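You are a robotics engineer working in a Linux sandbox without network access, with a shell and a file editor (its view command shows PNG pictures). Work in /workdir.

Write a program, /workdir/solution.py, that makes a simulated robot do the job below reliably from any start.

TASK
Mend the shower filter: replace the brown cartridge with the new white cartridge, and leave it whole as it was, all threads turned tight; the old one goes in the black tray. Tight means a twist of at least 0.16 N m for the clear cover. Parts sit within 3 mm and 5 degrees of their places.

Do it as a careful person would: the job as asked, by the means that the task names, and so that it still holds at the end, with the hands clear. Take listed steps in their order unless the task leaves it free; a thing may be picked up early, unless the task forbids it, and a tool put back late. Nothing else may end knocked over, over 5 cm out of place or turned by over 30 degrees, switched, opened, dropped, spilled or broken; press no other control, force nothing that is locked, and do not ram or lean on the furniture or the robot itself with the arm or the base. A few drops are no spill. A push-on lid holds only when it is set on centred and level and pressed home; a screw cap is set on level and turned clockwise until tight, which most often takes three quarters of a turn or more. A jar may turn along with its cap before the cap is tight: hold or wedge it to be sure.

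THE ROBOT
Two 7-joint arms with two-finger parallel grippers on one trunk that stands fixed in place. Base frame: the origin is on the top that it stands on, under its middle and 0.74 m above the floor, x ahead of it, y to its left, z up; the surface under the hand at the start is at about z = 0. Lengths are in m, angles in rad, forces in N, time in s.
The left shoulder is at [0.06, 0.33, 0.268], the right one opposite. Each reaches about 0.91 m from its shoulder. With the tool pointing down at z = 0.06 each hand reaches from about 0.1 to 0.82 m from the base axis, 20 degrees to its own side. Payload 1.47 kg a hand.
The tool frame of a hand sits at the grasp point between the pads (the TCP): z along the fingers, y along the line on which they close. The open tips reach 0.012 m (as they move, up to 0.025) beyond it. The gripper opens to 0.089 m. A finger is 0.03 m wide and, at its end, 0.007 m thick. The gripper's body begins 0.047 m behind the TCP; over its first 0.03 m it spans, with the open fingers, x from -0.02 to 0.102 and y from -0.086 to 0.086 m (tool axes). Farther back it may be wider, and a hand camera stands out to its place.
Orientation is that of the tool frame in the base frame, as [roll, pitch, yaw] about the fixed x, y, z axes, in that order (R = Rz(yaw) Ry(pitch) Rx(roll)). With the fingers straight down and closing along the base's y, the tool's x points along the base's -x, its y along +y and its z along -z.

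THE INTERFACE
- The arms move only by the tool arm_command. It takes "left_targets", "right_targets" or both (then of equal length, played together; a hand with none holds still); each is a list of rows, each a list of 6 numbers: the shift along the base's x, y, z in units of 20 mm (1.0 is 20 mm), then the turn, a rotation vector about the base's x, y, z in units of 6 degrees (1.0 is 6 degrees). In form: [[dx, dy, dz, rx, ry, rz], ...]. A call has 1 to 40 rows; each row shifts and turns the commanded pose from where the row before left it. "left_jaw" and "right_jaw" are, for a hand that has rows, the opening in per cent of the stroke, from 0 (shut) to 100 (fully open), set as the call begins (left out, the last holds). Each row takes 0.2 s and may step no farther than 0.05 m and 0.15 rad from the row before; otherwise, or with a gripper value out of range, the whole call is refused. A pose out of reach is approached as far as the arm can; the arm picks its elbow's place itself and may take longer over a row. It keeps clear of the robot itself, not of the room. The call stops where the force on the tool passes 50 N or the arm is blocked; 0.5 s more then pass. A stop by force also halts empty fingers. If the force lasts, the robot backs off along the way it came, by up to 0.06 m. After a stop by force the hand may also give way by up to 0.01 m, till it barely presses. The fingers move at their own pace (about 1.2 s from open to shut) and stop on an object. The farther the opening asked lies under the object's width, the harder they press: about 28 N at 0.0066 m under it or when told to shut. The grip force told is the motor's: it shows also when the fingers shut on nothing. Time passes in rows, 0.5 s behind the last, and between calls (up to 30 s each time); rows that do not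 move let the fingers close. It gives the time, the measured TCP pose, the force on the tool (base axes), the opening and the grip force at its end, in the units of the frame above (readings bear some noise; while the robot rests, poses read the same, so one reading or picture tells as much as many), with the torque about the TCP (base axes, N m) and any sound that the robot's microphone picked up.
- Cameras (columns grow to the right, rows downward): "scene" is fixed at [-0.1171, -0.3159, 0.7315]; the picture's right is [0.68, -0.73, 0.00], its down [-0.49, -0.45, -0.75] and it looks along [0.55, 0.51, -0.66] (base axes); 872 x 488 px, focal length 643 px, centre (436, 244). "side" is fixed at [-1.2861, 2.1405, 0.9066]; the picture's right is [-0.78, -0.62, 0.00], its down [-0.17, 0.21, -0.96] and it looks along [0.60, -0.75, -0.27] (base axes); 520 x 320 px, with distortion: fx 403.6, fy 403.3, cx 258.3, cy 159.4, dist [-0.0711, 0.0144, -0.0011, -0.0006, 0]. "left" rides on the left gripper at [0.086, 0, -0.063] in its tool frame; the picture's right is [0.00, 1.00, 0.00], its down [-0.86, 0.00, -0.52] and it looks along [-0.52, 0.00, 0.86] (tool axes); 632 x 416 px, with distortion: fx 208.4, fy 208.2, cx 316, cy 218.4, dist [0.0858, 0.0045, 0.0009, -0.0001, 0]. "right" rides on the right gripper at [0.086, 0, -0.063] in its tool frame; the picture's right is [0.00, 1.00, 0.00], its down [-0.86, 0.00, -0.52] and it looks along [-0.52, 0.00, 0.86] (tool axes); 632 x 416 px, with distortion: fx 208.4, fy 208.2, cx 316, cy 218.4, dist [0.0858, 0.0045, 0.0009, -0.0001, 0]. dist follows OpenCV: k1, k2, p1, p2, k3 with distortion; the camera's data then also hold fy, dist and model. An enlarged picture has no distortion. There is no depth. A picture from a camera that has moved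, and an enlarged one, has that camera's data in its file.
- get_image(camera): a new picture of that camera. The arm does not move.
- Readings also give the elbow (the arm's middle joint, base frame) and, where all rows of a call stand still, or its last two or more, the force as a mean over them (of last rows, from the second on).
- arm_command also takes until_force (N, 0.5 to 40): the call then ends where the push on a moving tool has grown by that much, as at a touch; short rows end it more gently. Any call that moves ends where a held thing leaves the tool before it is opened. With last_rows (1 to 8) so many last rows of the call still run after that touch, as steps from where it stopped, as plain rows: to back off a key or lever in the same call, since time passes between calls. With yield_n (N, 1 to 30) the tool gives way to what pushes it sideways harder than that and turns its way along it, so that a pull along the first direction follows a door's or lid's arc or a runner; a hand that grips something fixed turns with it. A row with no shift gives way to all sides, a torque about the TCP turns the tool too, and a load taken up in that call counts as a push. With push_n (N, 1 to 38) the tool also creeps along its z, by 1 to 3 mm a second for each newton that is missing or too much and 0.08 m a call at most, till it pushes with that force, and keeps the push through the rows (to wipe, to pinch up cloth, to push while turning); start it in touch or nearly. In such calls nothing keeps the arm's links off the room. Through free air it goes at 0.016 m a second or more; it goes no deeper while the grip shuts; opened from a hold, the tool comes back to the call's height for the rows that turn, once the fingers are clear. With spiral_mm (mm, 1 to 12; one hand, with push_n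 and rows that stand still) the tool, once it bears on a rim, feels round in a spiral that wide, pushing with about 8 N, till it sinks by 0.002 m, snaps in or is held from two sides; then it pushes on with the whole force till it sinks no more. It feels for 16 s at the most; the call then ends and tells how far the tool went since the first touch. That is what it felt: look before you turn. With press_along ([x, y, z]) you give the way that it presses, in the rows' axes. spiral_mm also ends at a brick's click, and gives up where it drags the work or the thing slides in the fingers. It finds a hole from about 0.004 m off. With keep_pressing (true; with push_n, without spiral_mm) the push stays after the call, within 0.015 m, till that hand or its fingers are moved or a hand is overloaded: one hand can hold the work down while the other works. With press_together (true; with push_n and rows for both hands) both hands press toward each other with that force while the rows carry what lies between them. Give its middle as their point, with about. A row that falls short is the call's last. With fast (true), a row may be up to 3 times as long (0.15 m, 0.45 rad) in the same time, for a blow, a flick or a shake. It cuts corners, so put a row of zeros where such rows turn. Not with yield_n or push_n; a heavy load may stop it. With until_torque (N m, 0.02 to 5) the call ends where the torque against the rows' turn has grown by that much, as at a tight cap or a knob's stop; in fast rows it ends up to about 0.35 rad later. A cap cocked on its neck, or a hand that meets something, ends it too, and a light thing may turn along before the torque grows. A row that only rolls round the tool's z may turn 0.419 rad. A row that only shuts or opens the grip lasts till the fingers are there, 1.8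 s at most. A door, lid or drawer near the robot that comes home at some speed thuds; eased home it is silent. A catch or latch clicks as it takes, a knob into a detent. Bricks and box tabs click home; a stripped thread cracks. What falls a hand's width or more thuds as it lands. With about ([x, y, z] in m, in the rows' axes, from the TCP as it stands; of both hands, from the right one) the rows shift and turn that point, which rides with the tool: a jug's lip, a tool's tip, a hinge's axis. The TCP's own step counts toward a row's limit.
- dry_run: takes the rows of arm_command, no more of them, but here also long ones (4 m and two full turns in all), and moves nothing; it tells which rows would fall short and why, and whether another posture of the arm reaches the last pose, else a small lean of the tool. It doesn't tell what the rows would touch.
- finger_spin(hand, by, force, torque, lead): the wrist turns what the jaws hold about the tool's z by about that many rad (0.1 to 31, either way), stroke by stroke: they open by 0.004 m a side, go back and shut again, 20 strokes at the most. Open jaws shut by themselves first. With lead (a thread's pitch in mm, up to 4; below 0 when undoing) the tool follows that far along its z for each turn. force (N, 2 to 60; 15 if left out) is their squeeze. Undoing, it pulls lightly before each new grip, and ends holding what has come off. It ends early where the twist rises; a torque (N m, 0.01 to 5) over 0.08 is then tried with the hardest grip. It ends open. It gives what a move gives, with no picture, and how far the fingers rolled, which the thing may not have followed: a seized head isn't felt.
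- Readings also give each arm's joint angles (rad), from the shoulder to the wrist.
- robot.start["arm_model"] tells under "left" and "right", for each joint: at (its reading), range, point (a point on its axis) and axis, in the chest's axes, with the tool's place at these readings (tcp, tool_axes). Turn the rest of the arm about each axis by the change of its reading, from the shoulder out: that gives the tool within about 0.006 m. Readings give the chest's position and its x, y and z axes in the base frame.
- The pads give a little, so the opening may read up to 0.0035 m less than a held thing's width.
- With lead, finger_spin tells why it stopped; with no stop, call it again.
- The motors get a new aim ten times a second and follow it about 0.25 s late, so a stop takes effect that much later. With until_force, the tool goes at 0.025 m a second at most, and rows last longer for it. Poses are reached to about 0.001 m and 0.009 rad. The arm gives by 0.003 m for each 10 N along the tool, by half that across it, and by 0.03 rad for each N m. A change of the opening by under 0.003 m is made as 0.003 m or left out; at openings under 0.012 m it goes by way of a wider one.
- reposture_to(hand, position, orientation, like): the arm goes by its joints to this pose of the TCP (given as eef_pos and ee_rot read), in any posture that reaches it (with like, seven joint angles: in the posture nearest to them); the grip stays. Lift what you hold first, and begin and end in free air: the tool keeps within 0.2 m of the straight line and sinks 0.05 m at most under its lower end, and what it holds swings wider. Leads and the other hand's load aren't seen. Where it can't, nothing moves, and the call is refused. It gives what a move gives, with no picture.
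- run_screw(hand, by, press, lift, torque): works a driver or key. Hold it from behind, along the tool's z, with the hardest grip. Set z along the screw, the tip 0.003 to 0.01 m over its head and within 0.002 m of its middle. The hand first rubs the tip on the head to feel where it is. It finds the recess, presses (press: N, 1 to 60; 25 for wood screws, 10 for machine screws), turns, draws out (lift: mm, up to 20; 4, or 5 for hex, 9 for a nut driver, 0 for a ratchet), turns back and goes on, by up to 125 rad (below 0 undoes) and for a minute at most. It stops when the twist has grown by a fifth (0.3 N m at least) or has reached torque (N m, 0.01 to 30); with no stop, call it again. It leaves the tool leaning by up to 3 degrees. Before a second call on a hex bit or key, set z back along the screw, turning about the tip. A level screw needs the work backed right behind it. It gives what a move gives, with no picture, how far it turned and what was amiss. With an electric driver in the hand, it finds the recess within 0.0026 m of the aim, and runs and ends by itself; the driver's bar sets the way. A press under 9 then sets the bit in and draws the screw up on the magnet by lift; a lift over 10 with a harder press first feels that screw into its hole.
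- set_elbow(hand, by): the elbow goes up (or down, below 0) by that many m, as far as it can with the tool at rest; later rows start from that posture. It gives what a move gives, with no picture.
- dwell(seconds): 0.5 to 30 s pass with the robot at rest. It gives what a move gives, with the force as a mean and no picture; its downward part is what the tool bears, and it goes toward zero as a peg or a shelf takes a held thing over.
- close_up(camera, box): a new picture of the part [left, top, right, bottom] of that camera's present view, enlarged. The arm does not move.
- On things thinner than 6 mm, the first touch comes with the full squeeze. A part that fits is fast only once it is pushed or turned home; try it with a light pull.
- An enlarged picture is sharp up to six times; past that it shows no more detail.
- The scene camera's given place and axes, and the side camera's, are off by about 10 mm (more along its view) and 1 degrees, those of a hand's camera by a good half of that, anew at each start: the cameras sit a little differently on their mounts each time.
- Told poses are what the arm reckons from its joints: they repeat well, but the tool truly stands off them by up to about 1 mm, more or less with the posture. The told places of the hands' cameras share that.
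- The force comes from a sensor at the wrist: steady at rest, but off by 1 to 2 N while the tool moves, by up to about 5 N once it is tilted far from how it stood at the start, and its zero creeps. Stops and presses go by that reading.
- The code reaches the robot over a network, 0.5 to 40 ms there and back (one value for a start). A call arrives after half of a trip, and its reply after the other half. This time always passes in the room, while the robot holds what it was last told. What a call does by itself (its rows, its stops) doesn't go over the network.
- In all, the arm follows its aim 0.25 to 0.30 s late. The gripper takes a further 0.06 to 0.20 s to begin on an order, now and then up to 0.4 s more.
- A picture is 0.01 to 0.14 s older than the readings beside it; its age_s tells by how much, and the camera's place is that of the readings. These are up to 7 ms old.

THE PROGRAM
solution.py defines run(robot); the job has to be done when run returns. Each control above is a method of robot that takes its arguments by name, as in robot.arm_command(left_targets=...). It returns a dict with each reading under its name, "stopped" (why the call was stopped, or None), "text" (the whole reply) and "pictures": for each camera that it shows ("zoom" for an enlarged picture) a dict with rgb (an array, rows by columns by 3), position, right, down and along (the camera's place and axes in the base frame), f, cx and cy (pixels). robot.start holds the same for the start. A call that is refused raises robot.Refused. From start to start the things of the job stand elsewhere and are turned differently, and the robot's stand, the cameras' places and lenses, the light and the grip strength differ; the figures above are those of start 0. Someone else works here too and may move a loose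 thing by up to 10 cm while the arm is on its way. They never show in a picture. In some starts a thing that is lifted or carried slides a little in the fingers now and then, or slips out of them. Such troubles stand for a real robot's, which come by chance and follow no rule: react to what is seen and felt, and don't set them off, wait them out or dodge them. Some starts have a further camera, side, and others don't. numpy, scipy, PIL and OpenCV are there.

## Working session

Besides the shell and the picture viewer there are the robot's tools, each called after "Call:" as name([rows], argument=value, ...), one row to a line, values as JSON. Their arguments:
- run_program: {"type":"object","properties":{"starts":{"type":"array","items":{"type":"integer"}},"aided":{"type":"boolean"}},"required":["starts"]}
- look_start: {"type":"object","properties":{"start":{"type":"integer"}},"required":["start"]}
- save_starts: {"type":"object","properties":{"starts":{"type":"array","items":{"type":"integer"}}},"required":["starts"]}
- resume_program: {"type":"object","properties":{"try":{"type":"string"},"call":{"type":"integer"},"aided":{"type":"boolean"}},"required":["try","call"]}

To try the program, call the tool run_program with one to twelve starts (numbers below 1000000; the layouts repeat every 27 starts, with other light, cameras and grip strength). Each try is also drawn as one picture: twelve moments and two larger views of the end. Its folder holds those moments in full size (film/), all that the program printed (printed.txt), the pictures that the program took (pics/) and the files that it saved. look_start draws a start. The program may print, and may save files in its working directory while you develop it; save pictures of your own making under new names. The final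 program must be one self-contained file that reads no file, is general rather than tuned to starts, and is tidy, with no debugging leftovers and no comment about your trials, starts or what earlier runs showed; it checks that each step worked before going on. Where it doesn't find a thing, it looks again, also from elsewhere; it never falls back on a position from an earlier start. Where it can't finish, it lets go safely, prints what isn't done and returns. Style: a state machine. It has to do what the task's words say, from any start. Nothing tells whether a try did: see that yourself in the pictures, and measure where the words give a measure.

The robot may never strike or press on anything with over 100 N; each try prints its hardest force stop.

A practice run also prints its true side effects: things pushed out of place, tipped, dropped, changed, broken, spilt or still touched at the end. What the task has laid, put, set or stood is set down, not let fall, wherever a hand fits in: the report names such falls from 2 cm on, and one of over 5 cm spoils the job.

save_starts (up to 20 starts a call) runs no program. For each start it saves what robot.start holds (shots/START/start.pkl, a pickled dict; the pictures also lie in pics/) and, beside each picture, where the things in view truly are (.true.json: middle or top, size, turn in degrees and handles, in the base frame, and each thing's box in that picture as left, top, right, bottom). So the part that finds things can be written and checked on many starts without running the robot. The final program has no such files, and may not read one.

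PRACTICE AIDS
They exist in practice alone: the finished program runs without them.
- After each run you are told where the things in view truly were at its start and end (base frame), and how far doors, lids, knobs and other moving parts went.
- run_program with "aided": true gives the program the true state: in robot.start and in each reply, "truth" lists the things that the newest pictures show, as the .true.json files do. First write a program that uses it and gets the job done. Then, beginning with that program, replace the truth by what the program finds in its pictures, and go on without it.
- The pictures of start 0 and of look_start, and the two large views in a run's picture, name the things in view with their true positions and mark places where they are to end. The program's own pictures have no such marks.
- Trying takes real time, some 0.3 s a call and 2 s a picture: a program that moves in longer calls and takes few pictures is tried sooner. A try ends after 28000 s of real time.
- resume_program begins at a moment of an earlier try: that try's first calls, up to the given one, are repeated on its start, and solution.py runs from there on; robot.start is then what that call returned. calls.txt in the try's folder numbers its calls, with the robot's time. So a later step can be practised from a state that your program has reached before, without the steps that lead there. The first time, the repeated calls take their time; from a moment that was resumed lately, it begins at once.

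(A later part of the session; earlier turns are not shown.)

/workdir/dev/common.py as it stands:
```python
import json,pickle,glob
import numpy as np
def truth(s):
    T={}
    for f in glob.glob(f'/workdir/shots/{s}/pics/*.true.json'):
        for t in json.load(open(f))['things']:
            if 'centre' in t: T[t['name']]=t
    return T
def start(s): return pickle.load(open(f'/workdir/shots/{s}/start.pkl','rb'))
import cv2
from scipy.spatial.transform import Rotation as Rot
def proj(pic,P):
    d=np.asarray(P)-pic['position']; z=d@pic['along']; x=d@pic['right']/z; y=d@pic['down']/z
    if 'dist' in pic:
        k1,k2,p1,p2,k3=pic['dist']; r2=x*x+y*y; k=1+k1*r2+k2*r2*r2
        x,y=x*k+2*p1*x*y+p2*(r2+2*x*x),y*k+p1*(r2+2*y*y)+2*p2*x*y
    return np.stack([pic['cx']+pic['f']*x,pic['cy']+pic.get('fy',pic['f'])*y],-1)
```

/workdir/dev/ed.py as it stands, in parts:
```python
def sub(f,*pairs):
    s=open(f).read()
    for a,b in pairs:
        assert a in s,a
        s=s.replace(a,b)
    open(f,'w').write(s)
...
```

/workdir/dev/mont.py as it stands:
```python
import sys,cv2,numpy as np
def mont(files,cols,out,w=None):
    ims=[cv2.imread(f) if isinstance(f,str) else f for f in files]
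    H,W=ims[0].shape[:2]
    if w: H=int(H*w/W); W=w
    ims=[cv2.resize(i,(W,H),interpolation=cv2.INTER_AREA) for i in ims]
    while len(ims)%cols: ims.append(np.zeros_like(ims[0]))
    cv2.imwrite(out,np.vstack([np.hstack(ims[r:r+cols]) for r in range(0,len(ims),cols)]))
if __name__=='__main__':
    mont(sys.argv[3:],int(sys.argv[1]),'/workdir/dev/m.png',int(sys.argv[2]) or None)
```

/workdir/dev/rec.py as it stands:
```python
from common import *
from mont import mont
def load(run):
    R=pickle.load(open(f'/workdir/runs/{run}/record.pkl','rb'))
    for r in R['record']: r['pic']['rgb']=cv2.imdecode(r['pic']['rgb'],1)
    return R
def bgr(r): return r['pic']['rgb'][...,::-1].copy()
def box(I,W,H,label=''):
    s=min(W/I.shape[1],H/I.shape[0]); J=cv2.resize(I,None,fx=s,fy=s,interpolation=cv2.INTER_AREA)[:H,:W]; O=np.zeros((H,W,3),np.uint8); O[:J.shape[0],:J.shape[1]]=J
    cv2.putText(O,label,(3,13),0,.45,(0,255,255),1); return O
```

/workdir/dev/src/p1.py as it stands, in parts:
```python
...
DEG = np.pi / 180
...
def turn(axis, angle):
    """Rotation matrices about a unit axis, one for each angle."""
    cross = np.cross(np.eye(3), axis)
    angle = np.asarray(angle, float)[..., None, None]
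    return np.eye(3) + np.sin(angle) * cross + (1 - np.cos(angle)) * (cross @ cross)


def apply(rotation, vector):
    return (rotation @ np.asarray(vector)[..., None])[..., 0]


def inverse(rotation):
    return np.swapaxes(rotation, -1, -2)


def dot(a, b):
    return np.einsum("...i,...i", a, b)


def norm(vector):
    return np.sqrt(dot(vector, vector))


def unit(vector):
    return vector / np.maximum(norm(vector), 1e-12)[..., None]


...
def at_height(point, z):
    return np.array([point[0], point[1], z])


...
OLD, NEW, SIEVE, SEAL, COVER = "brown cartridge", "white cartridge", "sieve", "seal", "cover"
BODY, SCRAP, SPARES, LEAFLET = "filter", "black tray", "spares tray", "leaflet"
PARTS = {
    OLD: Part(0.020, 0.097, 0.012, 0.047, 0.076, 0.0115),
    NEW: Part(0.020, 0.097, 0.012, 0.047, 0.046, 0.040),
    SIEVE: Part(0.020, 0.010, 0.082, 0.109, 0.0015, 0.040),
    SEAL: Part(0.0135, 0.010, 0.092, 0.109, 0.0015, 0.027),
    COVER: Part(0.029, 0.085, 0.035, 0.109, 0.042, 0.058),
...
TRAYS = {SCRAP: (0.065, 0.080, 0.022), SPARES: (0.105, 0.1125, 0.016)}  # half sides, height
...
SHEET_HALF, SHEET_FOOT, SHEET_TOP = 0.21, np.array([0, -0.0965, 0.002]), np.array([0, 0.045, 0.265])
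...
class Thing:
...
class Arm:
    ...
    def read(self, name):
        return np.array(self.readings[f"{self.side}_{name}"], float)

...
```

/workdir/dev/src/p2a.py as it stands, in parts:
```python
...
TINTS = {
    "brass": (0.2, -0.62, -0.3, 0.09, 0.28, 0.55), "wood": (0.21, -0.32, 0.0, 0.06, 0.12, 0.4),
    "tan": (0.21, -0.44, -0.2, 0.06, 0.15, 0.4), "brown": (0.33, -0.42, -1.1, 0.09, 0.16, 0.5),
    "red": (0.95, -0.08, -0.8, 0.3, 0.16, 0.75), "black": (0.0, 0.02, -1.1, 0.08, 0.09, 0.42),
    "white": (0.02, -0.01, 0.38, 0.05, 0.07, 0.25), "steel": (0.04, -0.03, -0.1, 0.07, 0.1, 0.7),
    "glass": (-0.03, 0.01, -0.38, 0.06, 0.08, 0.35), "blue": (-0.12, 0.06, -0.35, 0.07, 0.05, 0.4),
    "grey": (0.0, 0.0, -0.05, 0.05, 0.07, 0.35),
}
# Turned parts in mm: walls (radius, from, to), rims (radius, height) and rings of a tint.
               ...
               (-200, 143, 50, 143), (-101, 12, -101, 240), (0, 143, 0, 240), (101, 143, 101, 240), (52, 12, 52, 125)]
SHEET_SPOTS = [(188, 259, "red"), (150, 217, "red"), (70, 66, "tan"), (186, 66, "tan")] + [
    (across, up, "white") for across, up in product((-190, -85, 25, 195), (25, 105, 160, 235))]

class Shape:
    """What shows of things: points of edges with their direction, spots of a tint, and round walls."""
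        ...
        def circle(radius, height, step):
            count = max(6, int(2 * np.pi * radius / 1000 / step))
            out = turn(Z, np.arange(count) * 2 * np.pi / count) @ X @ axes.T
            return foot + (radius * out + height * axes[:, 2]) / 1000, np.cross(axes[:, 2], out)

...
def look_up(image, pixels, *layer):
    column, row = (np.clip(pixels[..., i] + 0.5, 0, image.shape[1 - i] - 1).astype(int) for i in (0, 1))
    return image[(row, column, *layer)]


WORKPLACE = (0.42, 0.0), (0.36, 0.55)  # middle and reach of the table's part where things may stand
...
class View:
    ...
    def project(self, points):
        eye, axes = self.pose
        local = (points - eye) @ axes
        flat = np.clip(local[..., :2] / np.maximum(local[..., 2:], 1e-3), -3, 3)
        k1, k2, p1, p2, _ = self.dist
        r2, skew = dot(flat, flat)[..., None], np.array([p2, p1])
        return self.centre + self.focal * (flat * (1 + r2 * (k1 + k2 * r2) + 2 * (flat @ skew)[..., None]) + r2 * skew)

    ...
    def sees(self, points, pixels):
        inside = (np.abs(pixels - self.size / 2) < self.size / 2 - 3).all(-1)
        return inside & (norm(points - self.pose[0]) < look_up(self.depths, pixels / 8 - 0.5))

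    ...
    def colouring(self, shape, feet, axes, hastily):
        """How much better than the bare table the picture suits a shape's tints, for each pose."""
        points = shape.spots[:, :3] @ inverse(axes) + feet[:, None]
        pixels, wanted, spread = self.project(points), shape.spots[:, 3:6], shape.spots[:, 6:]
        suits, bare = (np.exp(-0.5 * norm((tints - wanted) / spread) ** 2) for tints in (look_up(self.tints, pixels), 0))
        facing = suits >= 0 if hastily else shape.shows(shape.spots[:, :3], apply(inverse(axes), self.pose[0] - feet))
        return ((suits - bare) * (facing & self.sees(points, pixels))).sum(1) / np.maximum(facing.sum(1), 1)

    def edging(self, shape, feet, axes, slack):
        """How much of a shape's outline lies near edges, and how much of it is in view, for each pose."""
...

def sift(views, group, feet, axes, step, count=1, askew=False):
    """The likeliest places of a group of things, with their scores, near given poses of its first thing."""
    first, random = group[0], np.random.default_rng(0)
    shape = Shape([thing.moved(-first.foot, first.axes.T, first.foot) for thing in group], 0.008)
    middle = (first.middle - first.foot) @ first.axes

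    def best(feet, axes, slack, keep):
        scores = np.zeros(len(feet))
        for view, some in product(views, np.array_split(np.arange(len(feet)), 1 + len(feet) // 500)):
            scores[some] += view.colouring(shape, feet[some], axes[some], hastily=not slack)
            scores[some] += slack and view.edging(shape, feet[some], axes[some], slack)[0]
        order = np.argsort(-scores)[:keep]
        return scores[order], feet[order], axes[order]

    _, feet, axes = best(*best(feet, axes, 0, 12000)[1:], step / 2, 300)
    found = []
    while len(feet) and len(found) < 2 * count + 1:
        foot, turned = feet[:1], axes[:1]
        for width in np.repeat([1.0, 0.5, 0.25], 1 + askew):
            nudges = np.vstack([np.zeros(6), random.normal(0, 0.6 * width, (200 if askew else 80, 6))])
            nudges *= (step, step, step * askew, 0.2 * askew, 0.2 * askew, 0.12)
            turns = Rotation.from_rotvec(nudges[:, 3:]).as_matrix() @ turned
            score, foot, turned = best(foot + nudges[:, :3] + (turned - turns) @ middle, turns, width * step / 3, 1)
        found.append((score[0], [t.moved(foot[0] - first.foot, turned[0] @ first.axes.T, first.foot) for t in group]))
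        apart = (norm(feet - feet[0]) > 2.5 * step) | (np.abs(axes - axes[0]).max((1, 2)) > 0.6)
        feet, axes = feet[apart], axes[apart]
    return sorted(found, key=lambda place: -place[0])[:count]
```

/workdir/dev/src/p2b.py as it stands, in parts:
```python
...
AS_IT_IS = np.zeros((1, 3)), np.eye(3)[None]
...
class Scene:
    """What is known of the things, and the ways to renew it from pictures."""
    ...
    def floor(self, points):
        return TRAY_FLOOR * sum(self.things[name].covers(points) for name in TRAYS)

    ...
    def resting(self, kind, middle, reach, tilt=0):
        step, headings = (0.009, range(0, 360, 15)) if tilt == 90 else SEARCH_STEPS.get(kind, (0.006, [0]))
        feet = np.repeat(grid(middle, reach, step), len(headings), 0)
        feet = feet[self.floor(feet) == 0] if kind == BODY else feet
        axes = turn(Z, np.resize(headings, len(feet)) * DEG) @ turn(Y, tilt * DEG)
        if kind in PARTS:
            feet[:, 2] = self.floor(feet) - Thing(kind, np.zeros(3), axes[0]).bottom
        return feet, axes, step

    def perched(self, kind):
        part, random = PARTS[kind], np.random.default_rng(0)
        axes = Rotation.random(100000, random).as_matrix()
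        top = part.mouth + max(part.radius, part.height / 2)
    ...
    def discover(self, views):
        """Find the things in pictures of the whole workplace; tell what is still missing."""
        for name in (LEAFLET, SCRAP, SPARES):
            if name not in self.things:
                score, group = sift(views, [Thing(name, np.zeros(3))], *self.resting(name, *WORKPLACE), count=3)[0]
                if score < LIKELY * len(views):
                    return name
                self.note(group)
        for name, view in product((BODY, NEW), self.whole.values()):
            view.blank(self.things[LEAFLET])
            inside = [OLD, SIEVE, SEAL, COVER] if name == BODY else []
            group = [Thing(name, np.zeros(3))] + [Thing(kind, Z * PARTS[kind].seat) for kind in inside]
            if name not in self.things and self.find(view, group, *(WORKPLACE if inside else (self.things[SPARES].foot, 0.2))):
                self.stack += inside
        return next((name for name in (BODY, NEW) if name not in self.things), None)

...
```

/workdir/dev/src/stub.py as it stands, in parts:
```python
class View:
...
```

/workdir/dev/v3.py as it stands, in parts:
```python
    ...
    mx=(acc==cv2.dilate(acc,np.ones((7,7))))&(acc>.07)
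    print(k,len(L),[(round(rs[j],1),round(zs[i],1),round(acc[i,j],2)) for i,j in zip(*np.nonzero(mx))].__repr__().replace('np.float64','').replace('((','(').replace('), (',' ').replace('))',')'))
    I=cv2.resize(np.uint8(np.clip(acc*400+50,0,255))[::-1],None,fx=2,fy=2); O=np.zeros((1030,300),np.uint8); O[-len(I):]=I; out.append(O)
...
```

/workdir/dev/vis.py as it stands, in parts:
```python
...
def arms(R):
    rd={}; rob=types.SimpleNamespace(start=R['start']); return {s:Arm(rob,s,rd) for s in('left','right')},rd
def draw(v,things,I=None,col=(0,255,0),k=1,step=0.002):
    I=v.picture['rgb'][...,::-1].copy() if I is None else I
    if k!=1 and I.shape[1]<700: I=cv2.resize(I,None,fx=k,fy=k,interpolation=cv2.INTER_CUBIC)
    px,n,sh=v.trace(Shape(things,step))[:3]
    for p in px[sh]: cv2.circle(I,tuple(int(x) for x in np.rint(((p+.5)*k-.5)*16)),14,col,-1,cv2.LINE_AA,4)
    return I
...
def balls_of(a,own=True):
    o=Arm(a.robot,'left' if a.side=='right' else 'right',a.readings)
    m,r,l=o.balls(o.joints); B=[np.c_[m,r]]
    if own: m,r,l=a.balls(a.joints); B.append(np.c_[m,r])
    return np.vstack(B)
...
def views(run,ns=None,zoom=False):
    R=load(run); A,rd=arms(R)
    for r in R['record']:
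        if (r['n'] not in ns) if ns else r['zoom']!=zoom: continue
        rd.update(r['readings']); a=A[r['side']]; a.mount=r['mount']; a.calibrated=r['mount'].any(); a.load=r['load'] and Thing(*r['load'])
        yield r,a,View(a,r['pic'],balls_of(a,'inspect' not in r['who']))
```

```bash
cd /workdir/dev; cat > lf1.py <<'E'
from vis import *
run=sys.argv[1]
ims=[]
for r,a,v in views(run,ns=None):
    if 'survey' not in r['who']: break
    R=load(run); tr=[x['truth'][LEAFLET] for x in R['record'][:8] if x['truth'][LEAFLET]][0]
    t=Thing(LEAFLET,at_height(np.array(tr['centre']),0),turn(Z,tr['yaw']*DEG))
    sh=Shape([t],0.008)
    print(r['n'],'colour %.2f'%v.colouring(sh,*AS_IT_IS,hastily=False)[0],'edge',v.edging(sh,*AS_IT_IS,0.004), 'grain',v.grain)
    px=v.project(sh.spots[:,:3]); s=v.sees(sh.spots[:,:3],px)
    if s.sum()>10: print(np.round(look_up(v.tints,px)[s][:8],2).tolist())
    ims.append(draw(v,[t]))
cv2.imwrite('m.png',np.vstack([np.hstack(ims[:2]),np.hstack(ims[2:4])]))
E
python3 lf1.py 041_start2707
```

```text
4 colour -0.01 edge (array([0.5207]), array([0.8158])) grain 0.038589846
[[0.23999999463558197, -0.6000000238418579, -0.6200000047683716], [0.029999999329447746, 0.009999999776482582, -0.05999999865889549], [0.019999999552965164, 0.009999999776482582, -0.09000000357627869], [0.019999999552965164, 0.0, -0.14000000059604645], [0.07999999821186066, -0.05999999865889549, 0.14000000059604645], [0.07000000029802322, -0.07000000029802322, 0.009999999776482582], [0.05999999865889549, -0.05000000074505806, -0.20999999344348907], [0.05000000074505806, -0.029999999329447746, -0.11999999731779099]]
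6 colour 0.04 edge (array([0.1727]), array([0.6842])) grain 0.048836023
[[0.8999999761581421, -0.15000000596046448, -0.949999988079071], [0.25, -0.5400000214576721, -0.8500000238418579], [0.25, -0.47999998927116394, 0.1899999976158142], [0.029999999329447746, -0.0, -0.11999999731779099], [0.029999999329447746, 0.009999999776482582, -0.12999999523162842], [0.019999999552965164, 0.009999999776482582, -0.10000000149011612], [0.05999999865889549, -0.05999999865889549, 0.17000000178813934], [0.05999999865889549, -0.0, 0.05999999865889549]]
8 colour -0.02 edge (array([0.2647]), array([0.6184])) grain 0.04279873
[[0.07999999821186066, -0.07999999821186066, -0.23000000417232513], [0.14000000059604645, -0.25999999046325684, 0.44999998807907104], [0.0, 0.019999999552965164, -0.11999999731779099], [0.019999999552965164, 0.009999999776482582, 0.03999999910593033], [0.029999999329447746, 0.009999999776482582, -0.4300000071525574], [0.05000000074505806, -0.03999999910593033, 0.11999999731779099], [0.05999999865889549, -0.03999999910593033, 0.2800000011920929], [0.03999999910593033, -0.029999999329447746, -0.03999999910593033]]
10 colour 0.01 edge (array([0.0851]), array([0.2763])) grain 0.05068081
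```

View /workdir/dev/m.png

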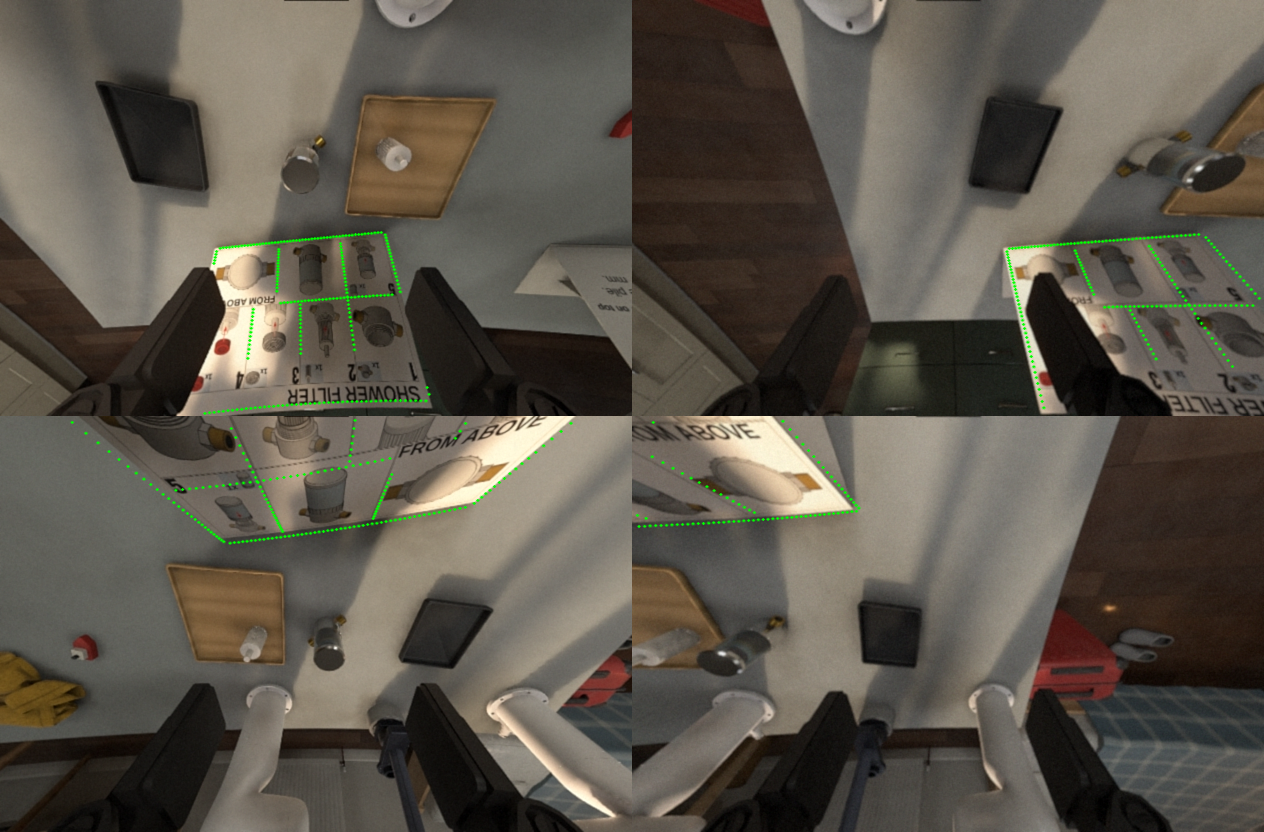

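```bash
cd /workdir/dev; cat rec.py; cat > lf2.py <<'E'
from vis import *
import glob
seen={}
for d in sorted(glob.glob('/workdir/runs/0[234]*_start*/record.pkl')):
    run=d.split('/')[-2]
    if os.path.exists(d.replace('record.pkl','log.txt')) and 'V sift 78300' in open(d.replace('record.pkl','log.txt')).read(): seen[run.split('_')[1]]=run
out={}
for s,run in seen.items():
    R=load(run)
    recs=[r for r in R['record'] if 'survey' in r['who'] and not r['zoom']][:4]
    tr={k:next((x['truth'][k] for x in R['record'][:8] if x['truth'].get(k)),None) for k in (LEAFLET,SCRAP,SPARES,BODY,NEW)}
    if len(recs)==4 and all(tr.values()): out[run]=(R['start'],recs,tr)
pickle.dump(out,open('surveys.pkl','wb')); print(len(out))
E
time python3 lf2.py; ls -la surveys.pkl
```

```text
from common import *
from mont import mont
def load(run):
    R=pickle.load(open(f'/workdir/runs/{run}/record.pkl','rb'))
    for r in R['record']: r['pic']['rgb']=cv2.imdecode(r['pic']['rgb'],1)
    return R
def bgr(r): return r['pic']['rgb'][...,::-1].copy()
def box(I,W,H,label=''):
    s=min(W/I.shape[1],H/I.shape[0]); J=cv2.resize(I,None,fx=s,fy=s,interpolation=cv2.INTER_AREA)[:H,:W]; O=np.zeros((H,W,3),np.uint8); O[:J.shape[0],:J.shape[1]]=J
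    cv2.putText(O,label,(3,13),0,.45,(0,255,255),1); return O
50
-rw-r--r-- 1 agent agent 158517487 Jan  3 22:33 surveys.pkl
real	0m34.177s
user	0m31.450s
sys	0m2.244s
```

```bash
cd /workdir/dev; cat > lf3.py <<'E'
from vis import *
S=pickle.load(open('surveys.pkl','rb'))
def sv(run):
    start,recs,tr=S[run]; A,rd=arms({'start':start}); V=[]
    for r in recs:
        rd.update(r['readings']); a=A[r['side']]; V.append(View(a,r['pic'],balls_of(a)))
    T={k:Thing(k,at_height(np.array(t['centre']),0),turn(Z,t['yaw']*DEG)) for k,t in tr.items()}
    return V,T,list(A.values())
if __name__=='__main__':
    # mean look of the sheet, in log brightness against its own blur, and colour
    sheet=np.array([X,unit(SHEET_TOP-SHEET_FOOT)])/1000
    g=np.dstack(np.meshgrid(np.arange(-210,211,2),np.arange(300,-1,-2)))
    acc=[]
    for run in S:
        V,T,A=sv(run); t=T[LEAFLET]
        P=t.foot+(SHEET_FOOT+g@sheet)@t.axes.T
        for v in V:
            px=v.project(P); s=v.sees(P,px)
            if s.mean()>0.6: acc.append(np.where(s[...,None],look_up(v.tints,px),np.nan))
    acc=np.array(acc); m=np.nanmedian(acc,0); sd=np.nanstd(acc,0)
    pickle.dump((m,sd),open('sheet.pkl','wb'))
    rgb=np.exp(np.dstack([m[...,0]+m[...,2],m[...,2],m[...,1]+m[...,2]]))*150
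    I=cv2.resize(np.uint8(np.clip(np.nan_to_num(rgb),0,255))[...,::-1],None,fx=4,fy=4)
    for a,u,k in SHEET_SPOTS:
        cv2.circle(I,(2*(a+210),2*(300-u)),4,(0,255,0),1); print(a,u,k,m[(300-u)//2,(a+210)//2].round(2),sd[(300-u)//2,(a+210)//2].round(2))
    cv2.imwrite('m.png',I)
E
python3 lf3.py 2>&1 | grep -v Warn
```

```text
188 259 red [ 0.86 -0.04 -1.17] [0.36 0.05 0.63]
150 217 red [ 0.47 -0.03 -0.8 ] [0.37 0.04 0.67]
70 66 tan [ 0.2  -0.38 -0.48] [0.08 0.2  0.31]
186 66 tan [ 0.2  -0.38 -0.39] [0.08 0.21 0.36]
-190 25 white [ 0.04 -0.02  0.14] [0.02 0.02 0.15]
-190 105 white [ 0.03 -0.01  0.18] [0.01 0.02 0.17]
-190 160 white [ 0.03 -0.01  0.16] [0.01 0.02 0.17]
-190 235 white [ 0.03 -0.01  0.17] [0.02 0.05 0.14]
-85 25 white [ 0.04 -0.02  0.13] [0.02 0.03 0.15]
-85 105 white [ 0.04 -0.01  0.18] [0.02 0.03 0.14]
-85 160 white [ 0.03 -0.01  0.18] [0.02 0.03 0.24]
-85 235 white [ 0.03 -0.01  0.17] [0.01 0.02 0.18]
25 25 white [ 0.04 -0.02  0.08] [0.02 0.04 0.24]
25 105 white [ 0.03 -0.01  0.2 ] [0.02 0.03 0.26]
25 160 white [ 0.03 -0.02  0.11] [0.02 0.03 0.21]
25 235 white [ 0.03 -0.01  0.12] [0.02 0.03 0.43]
195 25 white [ 0.03 -0.01  0.19] [0.03 0.03 0.24]
195 105 white [ 0.03 -0.01  0.23] [0.02 0.03 0.19]
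195 160 white [ 0.03 -0.01  0.24] [0.02 0.02 0.31]
195 235 white [ 0.03 -0.01  0.23] [0.03 0.02 0.24]
```

View /workdir/dev/m.png

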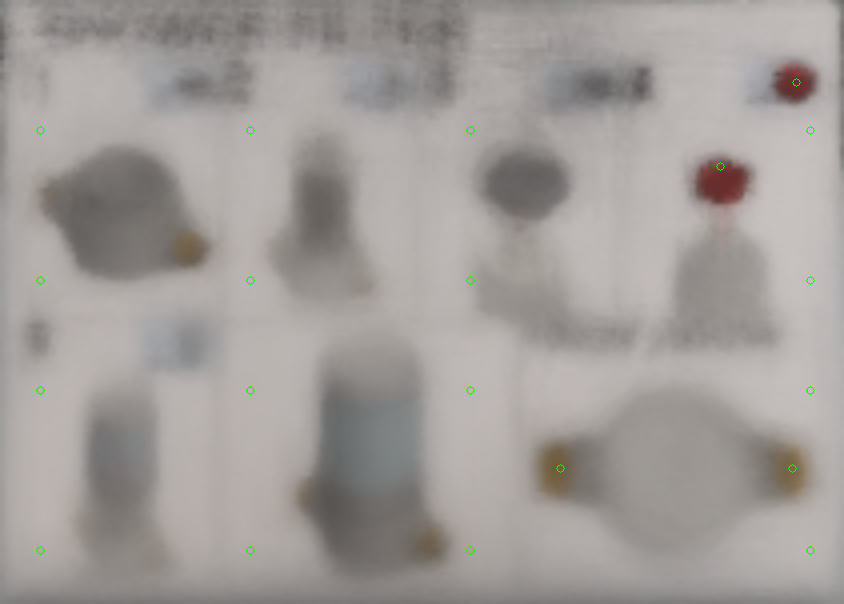

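```bash
cd /workdir/dev; cat > lf4.py <<'E'
from lf3 import *
import vis
var=sys.argv[1]
if 'a' in var:
    vis.TINTS.update(paper=(0.035,-0.015,0.2,0.04,0.05,0.3),ink=(0.02,-0.01,-0.65,0.07,0.08,0.35))
    vis.SHEET_SPOTS=[(188,259,'red'),(151,209,'red'),(68,66,'brass'),(185,66,'brass')]+[(a,u,'ink') for a,u in ((-155,190),(-50,195),(52,210),(-150,65),(-25,70),(-30,35))]+[(a,u,'paper') for a,u in product((-190,-85,25,195),(25,105,235))]
res=[]
for run in S:
    V,T,A=sv(run); sc=Scene(A); t0=time.time()
    feet,axes,step=sc.resting(LEAFLET,*WORKPLACE)
    if 'x' in var:
        for k in (SCRAP,SPARES):
            loc=np.abs(apply(inverse(axes),T[k].foot-feet)); ok=(loc[:,0]>SHEET_HALF+0.05)|(loc[:,1]>0.0965+0.04)
            feet,axes=feet[ok],axes[ok]
    r=sift(V,[Thing(LEAFLET,np.zeros(3))],feet,axes,step,count=3)
    good=[norm(g[0].foot-T[LEAFLET].foot)<0.025 and g[0].axes[:,0]@T[LEAFLET].axes[:,0]>0.99 for s,g in r]
    tr=max([s for (s,g),ok in zip(r,good) if ok],default=0); fa=max([s for (s,g),ok in zip(r,good) if not ok],default=0)
    res.append((round(tr-fa,2),round(tr,2),round(fa,2),run[9:],round(time.time()-t0,1)))
res.sort(); print(var,*res[:7],'median',res[25],sep='\n')
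E
(python3 lf4.py a & python3 lf4.py ax; wait) 2>&1 | sed 's/np.float64//g'
```

```text
ax
((-0.83), 0, (0.83), '2701', 2.8)
((0.25), (0.86), (0.62), '2706', 2.9)
((0.44), (1.31), (0.87), '7', 2.7)
((0.64), (1.49), (0.85), '2707', 2.7)
((0.66), (1.46), (0.8), '2712', 2.7)
((0.66), (1.6), (0.94), '101', 2.7)
((0.66), (1.72), (1.07), '2704', 2.9)
median
((0.97), (2.19), (1.22), '2711', 2.6)
a
((-0.64), 0, (0.64), '2701', 3.3)
((-0.62), 0, (0.62), '2706', 3.3)
((0.44), (1.31), (0.87), '7', 3.4)
((0.64), (1.49), (0.85), '2707', 3.4)
((0.66), (1.46), (0.8), '2712', 3.2)
((0.66), (1.6), (0.94), '101', 3.2)
((0.66), (1.72), (1.07), '2704', 3.2)
median
((1.0), (2.32), (1.33), '6', 3.3)
```

```bash
cd /workdir/dev; cat > lf5.py <<'E'
from lf3 import *
import vis
vis.TINTS.update(paper=(0.035,-0.015,0.2,0.04,0.05,0.3),ink=(0.02,-0.01,-0.65,0.07,0.08,0.35))
vis.SHEET_SPOTS=[(188,259,'red'),(151,209,'red'),(68,66,'brass'),(185,66,'brass')]+[(a,u,'ink') for a,u in ((-155,190),(-50,195),(52,210),(-150,65),(-25,70),(-30,35))]+[(a,u,'paper') for a,u in product((-190,-85,25,195),(25,105,235))]
ims=[]
for run in S:
    if run[9:] not in ('2701','2706'): continue
    V,T,A=sv(run); t=T[LEAFLET]; sh=Shape([t],0.008)
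    print(run,t.foot,[(round(float(v.colouring(sh,*AS_IT_IS,hastily=False)[0]),2),round(float(v.edging(sh,*AS_IT_IS,0.0125)[0][0]),2),round(float(v.edging(sh,*AS_IT_IS,0.002)[0][0]),2)) for v in V])
    ims.append(np.hstack([cv2.resize(draw(v,[t]),None,fx=.62,fy=.62,interpolation=cv2.INTER_AREA) for v in V]))
cv2.imwrite('m.png',np.vstack(ims))
E
python3 lf5.py
```

```text
041_start2701 [0.188 0.018 0.   ] [(0.14, 0.51, 0.43), (-0.04, 0.43, 0.17), (0.04, 0.56, 0.52), (-0.01, 0.54, 0.41)]
040_start2706 [0.538 0.122 0.   ] [(-0.07, 0.4, 0.06), (-0.05, 0.52, 0.44), (-0.04, 0.43, 0.28), (-0.04, 0.34, 0.26)]
```

View /workdir/dev/m.png

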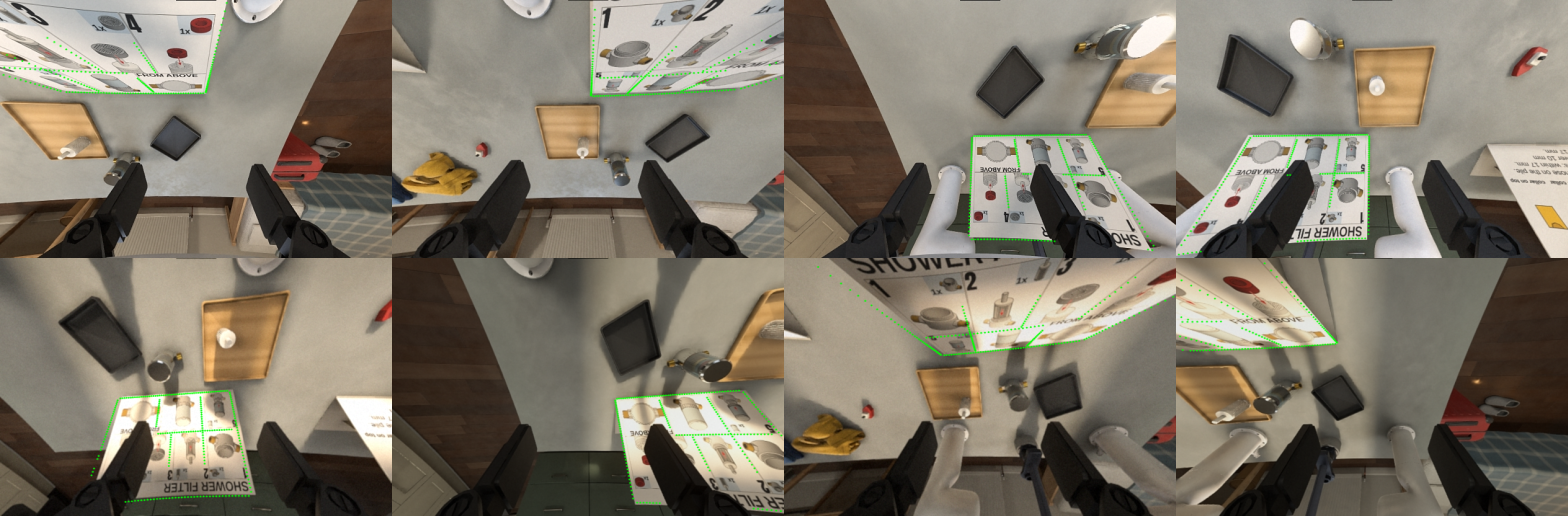

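```bash
cd /workdir/dev; cat > lf6.py <<'E'
from lf3 import *
import vis,inspect
var=sys.argv[1]
vis.SHEET_SPOTS=[(188,259,'red'),(151,209,'red'),(68,66,'brass'),(185,66,'brass')]+[(a,u,'grey') for a,u in product((-190,-85,25,195),(25,235))]
vis.TINTS['grey']=vis.TINTS['grey']
vis.TINTS['paper']=(0.03,-0.01,0.2,0.06,0.08,0.7)
vis.SHEET_SPOTS=[(a,u,'paper' if k=='grey' else k) for a,u,k in vis.SHEET_SPOTS]
src=open('src/p2a.py').read(); src=src[src.index('def sift'):].replace('12000','100000')
if 's' in var: src=src.replace('width * step / 3, 1)','max(width * step / 3, 0.005), 1)')
exec(src,vis.__dict__)
res=[]
for run in S:
    V,T,A=sv(run); sc=Scene(A); t0=time.time()
    feet,axes,step=sc.resting(LEAFLET,*WORKPLACE)
    for k in (SCRAP,SPARES):
        loc=apply(inverse(axes),T[k].foot-feet); ok=loc[:,1]<SHEET_FOOT[1]
        feet,axes=feet[ok],axes[ok]
    r=vis.sift(V,[Thing(LEAFLET,np.zeros(3))],feet,axes,step,count=3)
    good=[norm(g[0].foot-T[LEAFLET].foot)<0.025 and g[0].axes[:,0]@T[LEAFLET].axes[:,0]>0.99 for s,g in r]
    tr=max([s for (s,g),ok in zip(r,good) if ok],default=0); fa=max([s for (s,g),ok in zip(r,good) if not ok],default=0)
    far=max([s for (s,g) in r if norm(g[0].foot-T[LEAFLET].foot)>0.06],default=0)
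    res.append((round(tr-fa,2),round(tr,2),round(fa,2),round(far,2),run[9:],round(time.time()-t0,1),len(feet),round(1000*norm(r[0][1][0].foot-T[LEAFLET].foot))))
res.sort(); print(var,*res[:7],'median',res[25],'maxerr',max(r[-1] for r in res),'mintrue',min(r[1] for r in res),sep='\n')
E
(python3 lf6.py n & python3 lf6.py s; wait) 2>&1 | sed 's/np.float64//g'
```

```text
s
((0.5), (1.31), (0.82), (0.82), '2706', 3.1, 20457, 4)
((0.56), (1.55), (0.98), (0.98), '14', 2.7, 20485, 4)
((0.67), (1.64), (0.98), (0.98), '2704', 2.9, 19701, 5)
((0.73), (1.56), (0.82), (0.82), '2707', 2.8, 18811, 7)
((0.73), (1.57), (0.84), (0.84), '101', 2.5, 19621, 6)
((0.73), (1.81), (1.09), (1.09), '2703', 3.2, 20315, 5)
((0.78), (2.07), (1.29), (1.26), '23', 2.3, 18351, 5)
median
((1.04), (1.99), (0.95), (0.95), '2712', 2.8, 19378, 4)
maxerr
12
mintrue
1.31
n
((0.43), (0.91), (0.48), (0.48), '2706', 3.2, 20457, 1)
((0.48), (1.16), (0.69), (0.69), '14', 2.6, 20485, 7)
((0.51), (1.23), (0.72), (0.72), '2704', 3.1, 19701, 5)
((0.6), (1.43), (0.83), (0.83), '2703', 3.3, 20315, 7)
((0.64), (1.19), (0.55), (0.55), '101', 2.5, 19621, 8)
((0.67), (1.23), (0.56), (0.56), '2707', 2.8, 18811, 7)
((0.67), (1.6), (0.93), (0.93), '17', 2.3, 20270, 5)
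median
((1.0), (1.71), (0.7), (0.7), '2712', 2.9, 19378, 4)
maxerr
12
mintrue
0.91
```

```bash
cd /workdir; grep -E "  T (shower filter leaflet|black tray|spares tray)" runs/*/log.txt | cut -c1-120 | head -20; echo; for k in 64386 36630; do for f in runs/0{2,3,4}*/log.txt; do grep -m1 -H "V sift $k" $f | sed 's/runs\///; s/\/log.txt: *V sift [0-9]*//'; done | sort -k2 -n | awk '!seen[substr($1,5)]++' | head -5; done; for f in runs/0{3,4}*/log.txt; do grep -m1 -A2 -H "V sift 177360" $f | grep -E "V si" | sed 's/runs\///; s/\/log.txt[:-] *V si[a-z]* [0-9]*//' | tr '\n' ' '; echo; done | sort -k2 -n | awk '!seen[substr($1,5)]++' | head -8 | cut -c1-170
```

```text
runs/017_start10/log.txt:      T shower filter leaflet [0.193, 0.025, 0.133] 87.0 0
runs/017_start10/log.txt:      T shower filter leaflet [0.193, 0.021, 0.133] 87.0 0
runs/020_start10/log.txt:      T shower filter leaflet [0.193, 0.025, 0.133] 87.0 0
runs/020_start10/log.txt:      T shower filter leaflet [0.195, 0.023, 0.133] 87.0 0
runs/022_start16/log.txt:      T black tray [0.335, -0.081, 0.011] -78.0 0
runs/026_start23/log.txt:      T shower filter leaflet [0.195, 0.032, 0.133] 87.0 0
runs/026_start23/log.txt:      T shower filter leaflet [0.198, 0.033, 0.133] 86.0 0
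runs/026_start23/log.txt:      T black tray [0.49, 0.324, 0.011] 58.0 0
runs/041_start2708/log.txt:      T shower filter leaflet [0.606, 0.175, 0.133] -102.0 0
runs/041_start2708/log.txt:      T shower filter leaflet [0.608, 0.175, 0.133] -104.0 0

032_start50 2.82 2.12 2.11 black e[-1.2 -1.2] yaw 1
027_start23 2.86 2.65 2.23 black e[-0.9  1.4] yaw -0
032_start37 3.30 3.18 2.74 black e[ -7.6 -15.6] yaw 2
039_start2723 3.43 2.72 2.64 black e[-1.   1.5] yaw 0
039_start2726 3.52 3.28 3.14 black e[3.9 5.7] yaw 0
021_start7 2.57 2.49 2.46 spare e[ 8.8 -5.2] yaw 0
022_start15 2.57 2.57 2.56 spare e[  5.  -12.1] yaw -90
041_start2707 2.73 2.38 2.35 spare e[-3.8  6.4] yaw -1
040_start2706 2.91 2.54 2.47 spare e[3.4 5.3] yaw 0
041_start2712 2.92 2.66 2.65 spare e[9.6 1.3] yaw -2

039_start2722 0.40 0.37 0.34 0.30 filte e[7.1 4.3] yaw 2 039_start2722fit 0.73 filte e[1.8 3.2] yaw -0 cover e[ 1.8  3.2 -0.5] tilt 0/0 
041_start2707 0.54 0.45 0.36 0.30 filte e[2.8 1.3] yaw 3 041_start2707fit 0.71 filte e[5.6 1.2] yaw -0 cover e[ 5.6  1.2 -0.5] tilt 0/0 
039_start2706 0.57 0.32 0.28 0.24 filte e[ 5.8 -9.8] yaw -6 039_start2706fit 0.64 filte e[  2.3 -10.6] yaw 0 cover e[  2.3 -10.6  -0.5] tilt 0/0 
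```

```bash
cd /workdir; cat dev/ed.py; python3 - <<'E'
import sys; sys.path.insert(0,'dev')
from ed import *
import os; os.chdir('dev')
E
for f in runs/0{2,3,4}*/log.txt; do awk -v f=${f:5:13} '/INJECTED/{inj=1} /slipped from/{ if(!inj) print f,$0; inj=0}' $f; done; ls -d runs/0{2,3,4}*/log.txt | wc -l; grep -l "slipped" runs/035*/printed.txt
```

```text
def sub(f,*pairs):
    s=open(f).read()
    for a,b in pairs:
        assert a in s,a
        s=s.replace(a,b)
    open(f,'w').write(s)
def between(f,a,b,new):
    s=open(f).read(); i=s.index(a); j=s.index(b,i+1) if b else len(s)
    open(f,'w').write(s[:i]+new+s[j:])
020_start5/lo park: the seal slipped from the fingers
020_start5/lo pick: the white cartridge slipped from the fingers
021_start6/lo park: the seal slipped from the fingers
021_start6/lo pick: the white cartridge slipped from the fingers
021_start9/lo fit: the white cartridge slipped from the fingers
022_start9/lo pick: the cover slipped from the fingers
026_start23/l park: the cover slipped from the fingers
027_start23/l pull: the seal slipped from the fingers
027_start23/l pick: the white cartridge slipped from the fingers
027_start24/l pick: the white cartridge slipped from the fingers
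027_start26/l park: the seal slipped from the fingers
032_start30/l park: the seal slipped from the fingers
032_start42/l park: the seal slipped from the fingers
032_start53/l pick: the white cartridge slipped from the fingers
039_start2709 pull: the brown cartridge slipped from the fingers
039_start2710 park: the cover slipped from the fingers
039_start2710 pick: the seal slipped from the fingers
039_start2718 pull: the brown cartridge slipped from the fingers
040_start2743 park: the cover slipped from the fingers
041_start2708 park: the sieve slipped from the fingers
041_start2708 fit: the white cartridge slipped from the fingers
041_start2708 search: the sieve slipped from the fingers
041_start2711 unscrew: the cover slipped from the fingers
041_start2718 park: the seal slipped from the fingers
72
runs/035_start1094/printed.txt
runs/035_start1096/printed.txt
runs/035_start1097/printed.txt
```

```bash
cd /workdir/dev; python3 - <<'E'
from ed import *
sub('src/p2a.py',
('''    "grey": (0.0, 0.0, -0.05, 0.05, 0.07, 0.35),
''','''    "grey": (0.0, 0.0, -0.05, 0.05, 0.07, 0.35), "paper": (0.03, -0.01, 0.2, 0.06, 0.08, 0.7),
'''),
('''[(188, 259, "red"), (150, 217, "red"), (70, 66, "tan"), (186, 66, "tan")] + [
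    (across, up, "white") for across, up in product((-190, -85, 25, 195), (25, 105, 160, 235))]''',
'''[(188, 259, "red"), (151, 209, "red"), (68, 66, "brass"), (185, 66, "brass")] + [
    (across, up, "paper") for across, up in product((-190, -85, 25, 195), (25, 235))]'''),
('''    _, feet, axes = best(*best(feet, axes, 0, 12000)[1:], step / 2, 300)
''','''    if first.kind != LEAFLET:  # its paper may be lighter or darker than the table
        _, feet, axes = best(feet, axes, 0, 12000)
    _, feet, axes = best(feet, axes, step / 2, 300)
'''))
sub('src/p2b.py',
('''        if kind in PARTS:
            feet[:, 2] = self.floor(feet) - Thing(kind, np.zeros(3), axes[0]).bottom
        return feet, axes, step
''','''        if kind in PARTS:
            feet[:, 2] = self.floor(feet) - Thing(kind, np.zeros(3), axes[0]).bottom
        if kind == LEAFLET:
            facing = np.all([dot(self.things[name].foot - feet, axes[:, :, 1]) < SHEET_FOOT[1] for name in TRAYS], 0)
            return feet[facing], axes[facing], step
        return feet, axes, step
'''),
('for name in (LEAFLET, SCRAP, SPARES):','for name in (SCRAP, SPARES, LEAFLET):'))
E
cd /workdir; grep -n -E "^STATE|^[a-zA-Z]+:|INJ|  T shower" runs/041_start2708/log.txt | cut -c1-110 | awk '/fit white/{f=1} f' | head -60
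```

```text
538:STATE fit white cartridge left cpu 84
541:fit: the white cartridge slipped from the fingers
542:STATE recover white cartridge left cpu 84
544:STATE search white cartridge left cpu 84
696:STATE pick white cartridge left cpu 101
709:STATE fit white cartridge left cpu 102
745:STATE press white cartridge left cpu 105
793:STATE pick sieve left cpu 105
802:pick: the left hand has no proper grip on the sieve
803:STATE recover sieve left cpu 106
806:STATE pick sieve left cpu 106
826:STATE fit sieve left cpu 107
827:INJECTED drop sieve fit/approach/travel/swing [0.5544 0.4952 0.1504]
829:fit: the sieve slipped from the fingers
830:STATE recover sieve left cpu 107
832:STATE search sieve left cpu 107
1044:STATE pick sieve left cpu 132
1053:      T shower filter body [0.383, 0.184, 0.102] -144.0 0
1057:STATE fit sieve left cpu 132
1059:      T shower filter body [0.361, 0.187, 0.102] -144.0 0
1074:fit: the filter is not at its place
1075:STATE recover sieve left cpu 136
1076:STATE search sieve left cpu 136
1078:      T shower filter body [0.383, 0.182, 0.147] -144.0 1
1091:      T shower filter body [0.383, 0.182, 0.147] -29.0 1
1103:      T shower filter body [0.42, 0.21, 0.147] 46.0 0
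1116:      T shower filter body [0.21, 0.21, 0.147] 161.0 0
1129:      T shower filter body [0.42, -0.001, 0.147] -84.0 1
1142:      T shower filter body [0.421, 0.419, 0.146] 30.0 1
1155:      T shower filter body [0.63, 0.211, 0.287] 145.0 2
1157:      T shower filter leaflet [0.606, 0.175, 0.133] -102.0 0
1170:      T shower filter body [0.209, -0.001, 0.147] -101.0 2
1183:      T shower filter body [0.211, 0.42, 0.147] 14.0 2
1197:      T shower filter body [0.629, 0.419, 0.217] -117.0 2
1213:      T shower filter body [0.421, -0.211, 0.147] 15.0 2
1226:      T shower filter body [0.21, -0.209, 0.217] 112.0 2
1242:      T shower filter body [0.332, 0.478, 0.305] -48.0 1
1266:search: the filter is nowhere to be seen
1267:STATE recover sieve right cpu 202
1268:STATE search sieve right cpu 202
1325:      T shower filter body [0.421, 0.42, 0.145] 26.0 1
1338:      T shower filter body [0.63, 0.21, 0.285] 140.0 1
1340:      T shower filter leaflet [0.608, 0.175, 0.133] -104.0 0
1353:      T shower filter body [0.209, 0.0, 0.145] -105.0 1
1366:      T shower filter body [0.21, 0.42, 0.142] 9.0 1
1380:search: the sieve slipped from the fingers
1381:STATE finish sieve left cpu 241
```

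```bash
cd /workdir; sed -n 826,1060p runs/041_start2708/log.txt | grep -E "  T |STATE|get_image|pick/|V sight fit 0.[5-9]|inspect" | sed 's/  */ /g; s/ q \[[^]]*\]//' | cut -c1-150 | uniq | head -70
```

```text
STATE fit sieve left cpu 107
STATE recover sieve left cpu 107
STATE search sieve left cpu 107
 T steel sieve [0.554, 0.495, 0.005] 157.0 0
 #469 search/seek/review/look get_image
 V sight fit 0.71 sieve e[-172. -312.6 71. ] tilt 21/0 
 V sight fit 0.71 sieve e[-172. -312.6 70.9] tilt 20/0 
 #483 search/seek/review/look get_image
 V sight fit 0.56 sieve e[-171.7 -311.8 71.2] tilt 1/0 
 V sight fit 0.58 sieve e[-171.6 -311.7 70.8] tilt 0/0 
 V sight fit 0.58 sieve e[-171.7 -311.7 70.8] tilt 1/0 
 #493 search/seek/review/look get_image
 V sight fit 0.62 sieve e[-172.3 -312. 71.3] tilt 1/0 
 #502 search/seek/review/look get_image
 V sight fit 0.55 sieve e[-171.6 -311.6 70.8] tilt 0/0 
 V sight fit 0.54 sieve e[-171.5 -311.5 70.6] tilt 0/0 
 V sight fit 0.57 sieve e[-171.7 -311.9 71.3] tilt 1/0 
 V sight fit 0.55 sieve e[-171.6 -311.7 70.9] tilt 0/0 
 #511 search/seek/review/look get_image
 V sight fit 0.69 sieve e[-171.6 -312.3 70.3] tilt 0/0 
 V sight fit 0.71 sieve e[-171.5 -312.4 70. ] tilt 1/0 
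 #519 search/seek/review/look get_image
 V sight fit 0.63 sieve e[-172. -312.1 71.5] tilt 1/0 
 V sight fit 0.63 sieve e[-172. -312. 71.4] tilt 1/0 
 #533 search/seek/review/look get_image
 V sight fit 0.50 sieve e[-172.6 -313.2 69. ] tilt 17/0 
 V sight fit 0.60 sieve e[-173. -313.5 68.7] tilt 2/0 
 V sight fit 0.60 sieve e[-173. -313.5 68.6] tilt 2/0 
STATE pick sieve left cpu 132
 #547 pick/approach/travel/swing l t 644.3 [0.3819 0.1828 0.1745] F [-0.3 -0.8 0.5] Mz 0.01 w 0.089 0.0 
 #549 approach/locate/review/look get_image
 V sight fit 0.57 sieve e[-172.1 -311.5 71.4] tilt 0/0 
 #551 pick/grasp/feel/glide l t 650.4 [0.3824 0.1842 0.0963] F [-0.4 -1. 0.8] Mz 0.01 w 0.0621 0.1 
 #553 pick/lift/rise/glide l t 653.5 [0.3819 0.1847 0.1748] F [-0.2 -0.8 -3.1] Mz 0.01 w 0.0397 28.7 
 T shower filter body [0.383, 0.184, 0.102] -144.0 0
 T white cartridge [0.382, 0.185, 0.139] -172.0 0
 #554 pick/lift/inspect/look close_up
 V inspect fit 0.32 0.15 sieve e[-173.9 -310. 148.7] tilt 0/0 load [-0.0021 0. 0.0261] [ 0.0076 0.0009 -1. ]
STATE fit sieve left cpu 132
 T shower filter body [0.361, 0.187, 0.102] -144.0 0
 T white cartridge [0.361, 0.187, 0.139] -172.0 0
```

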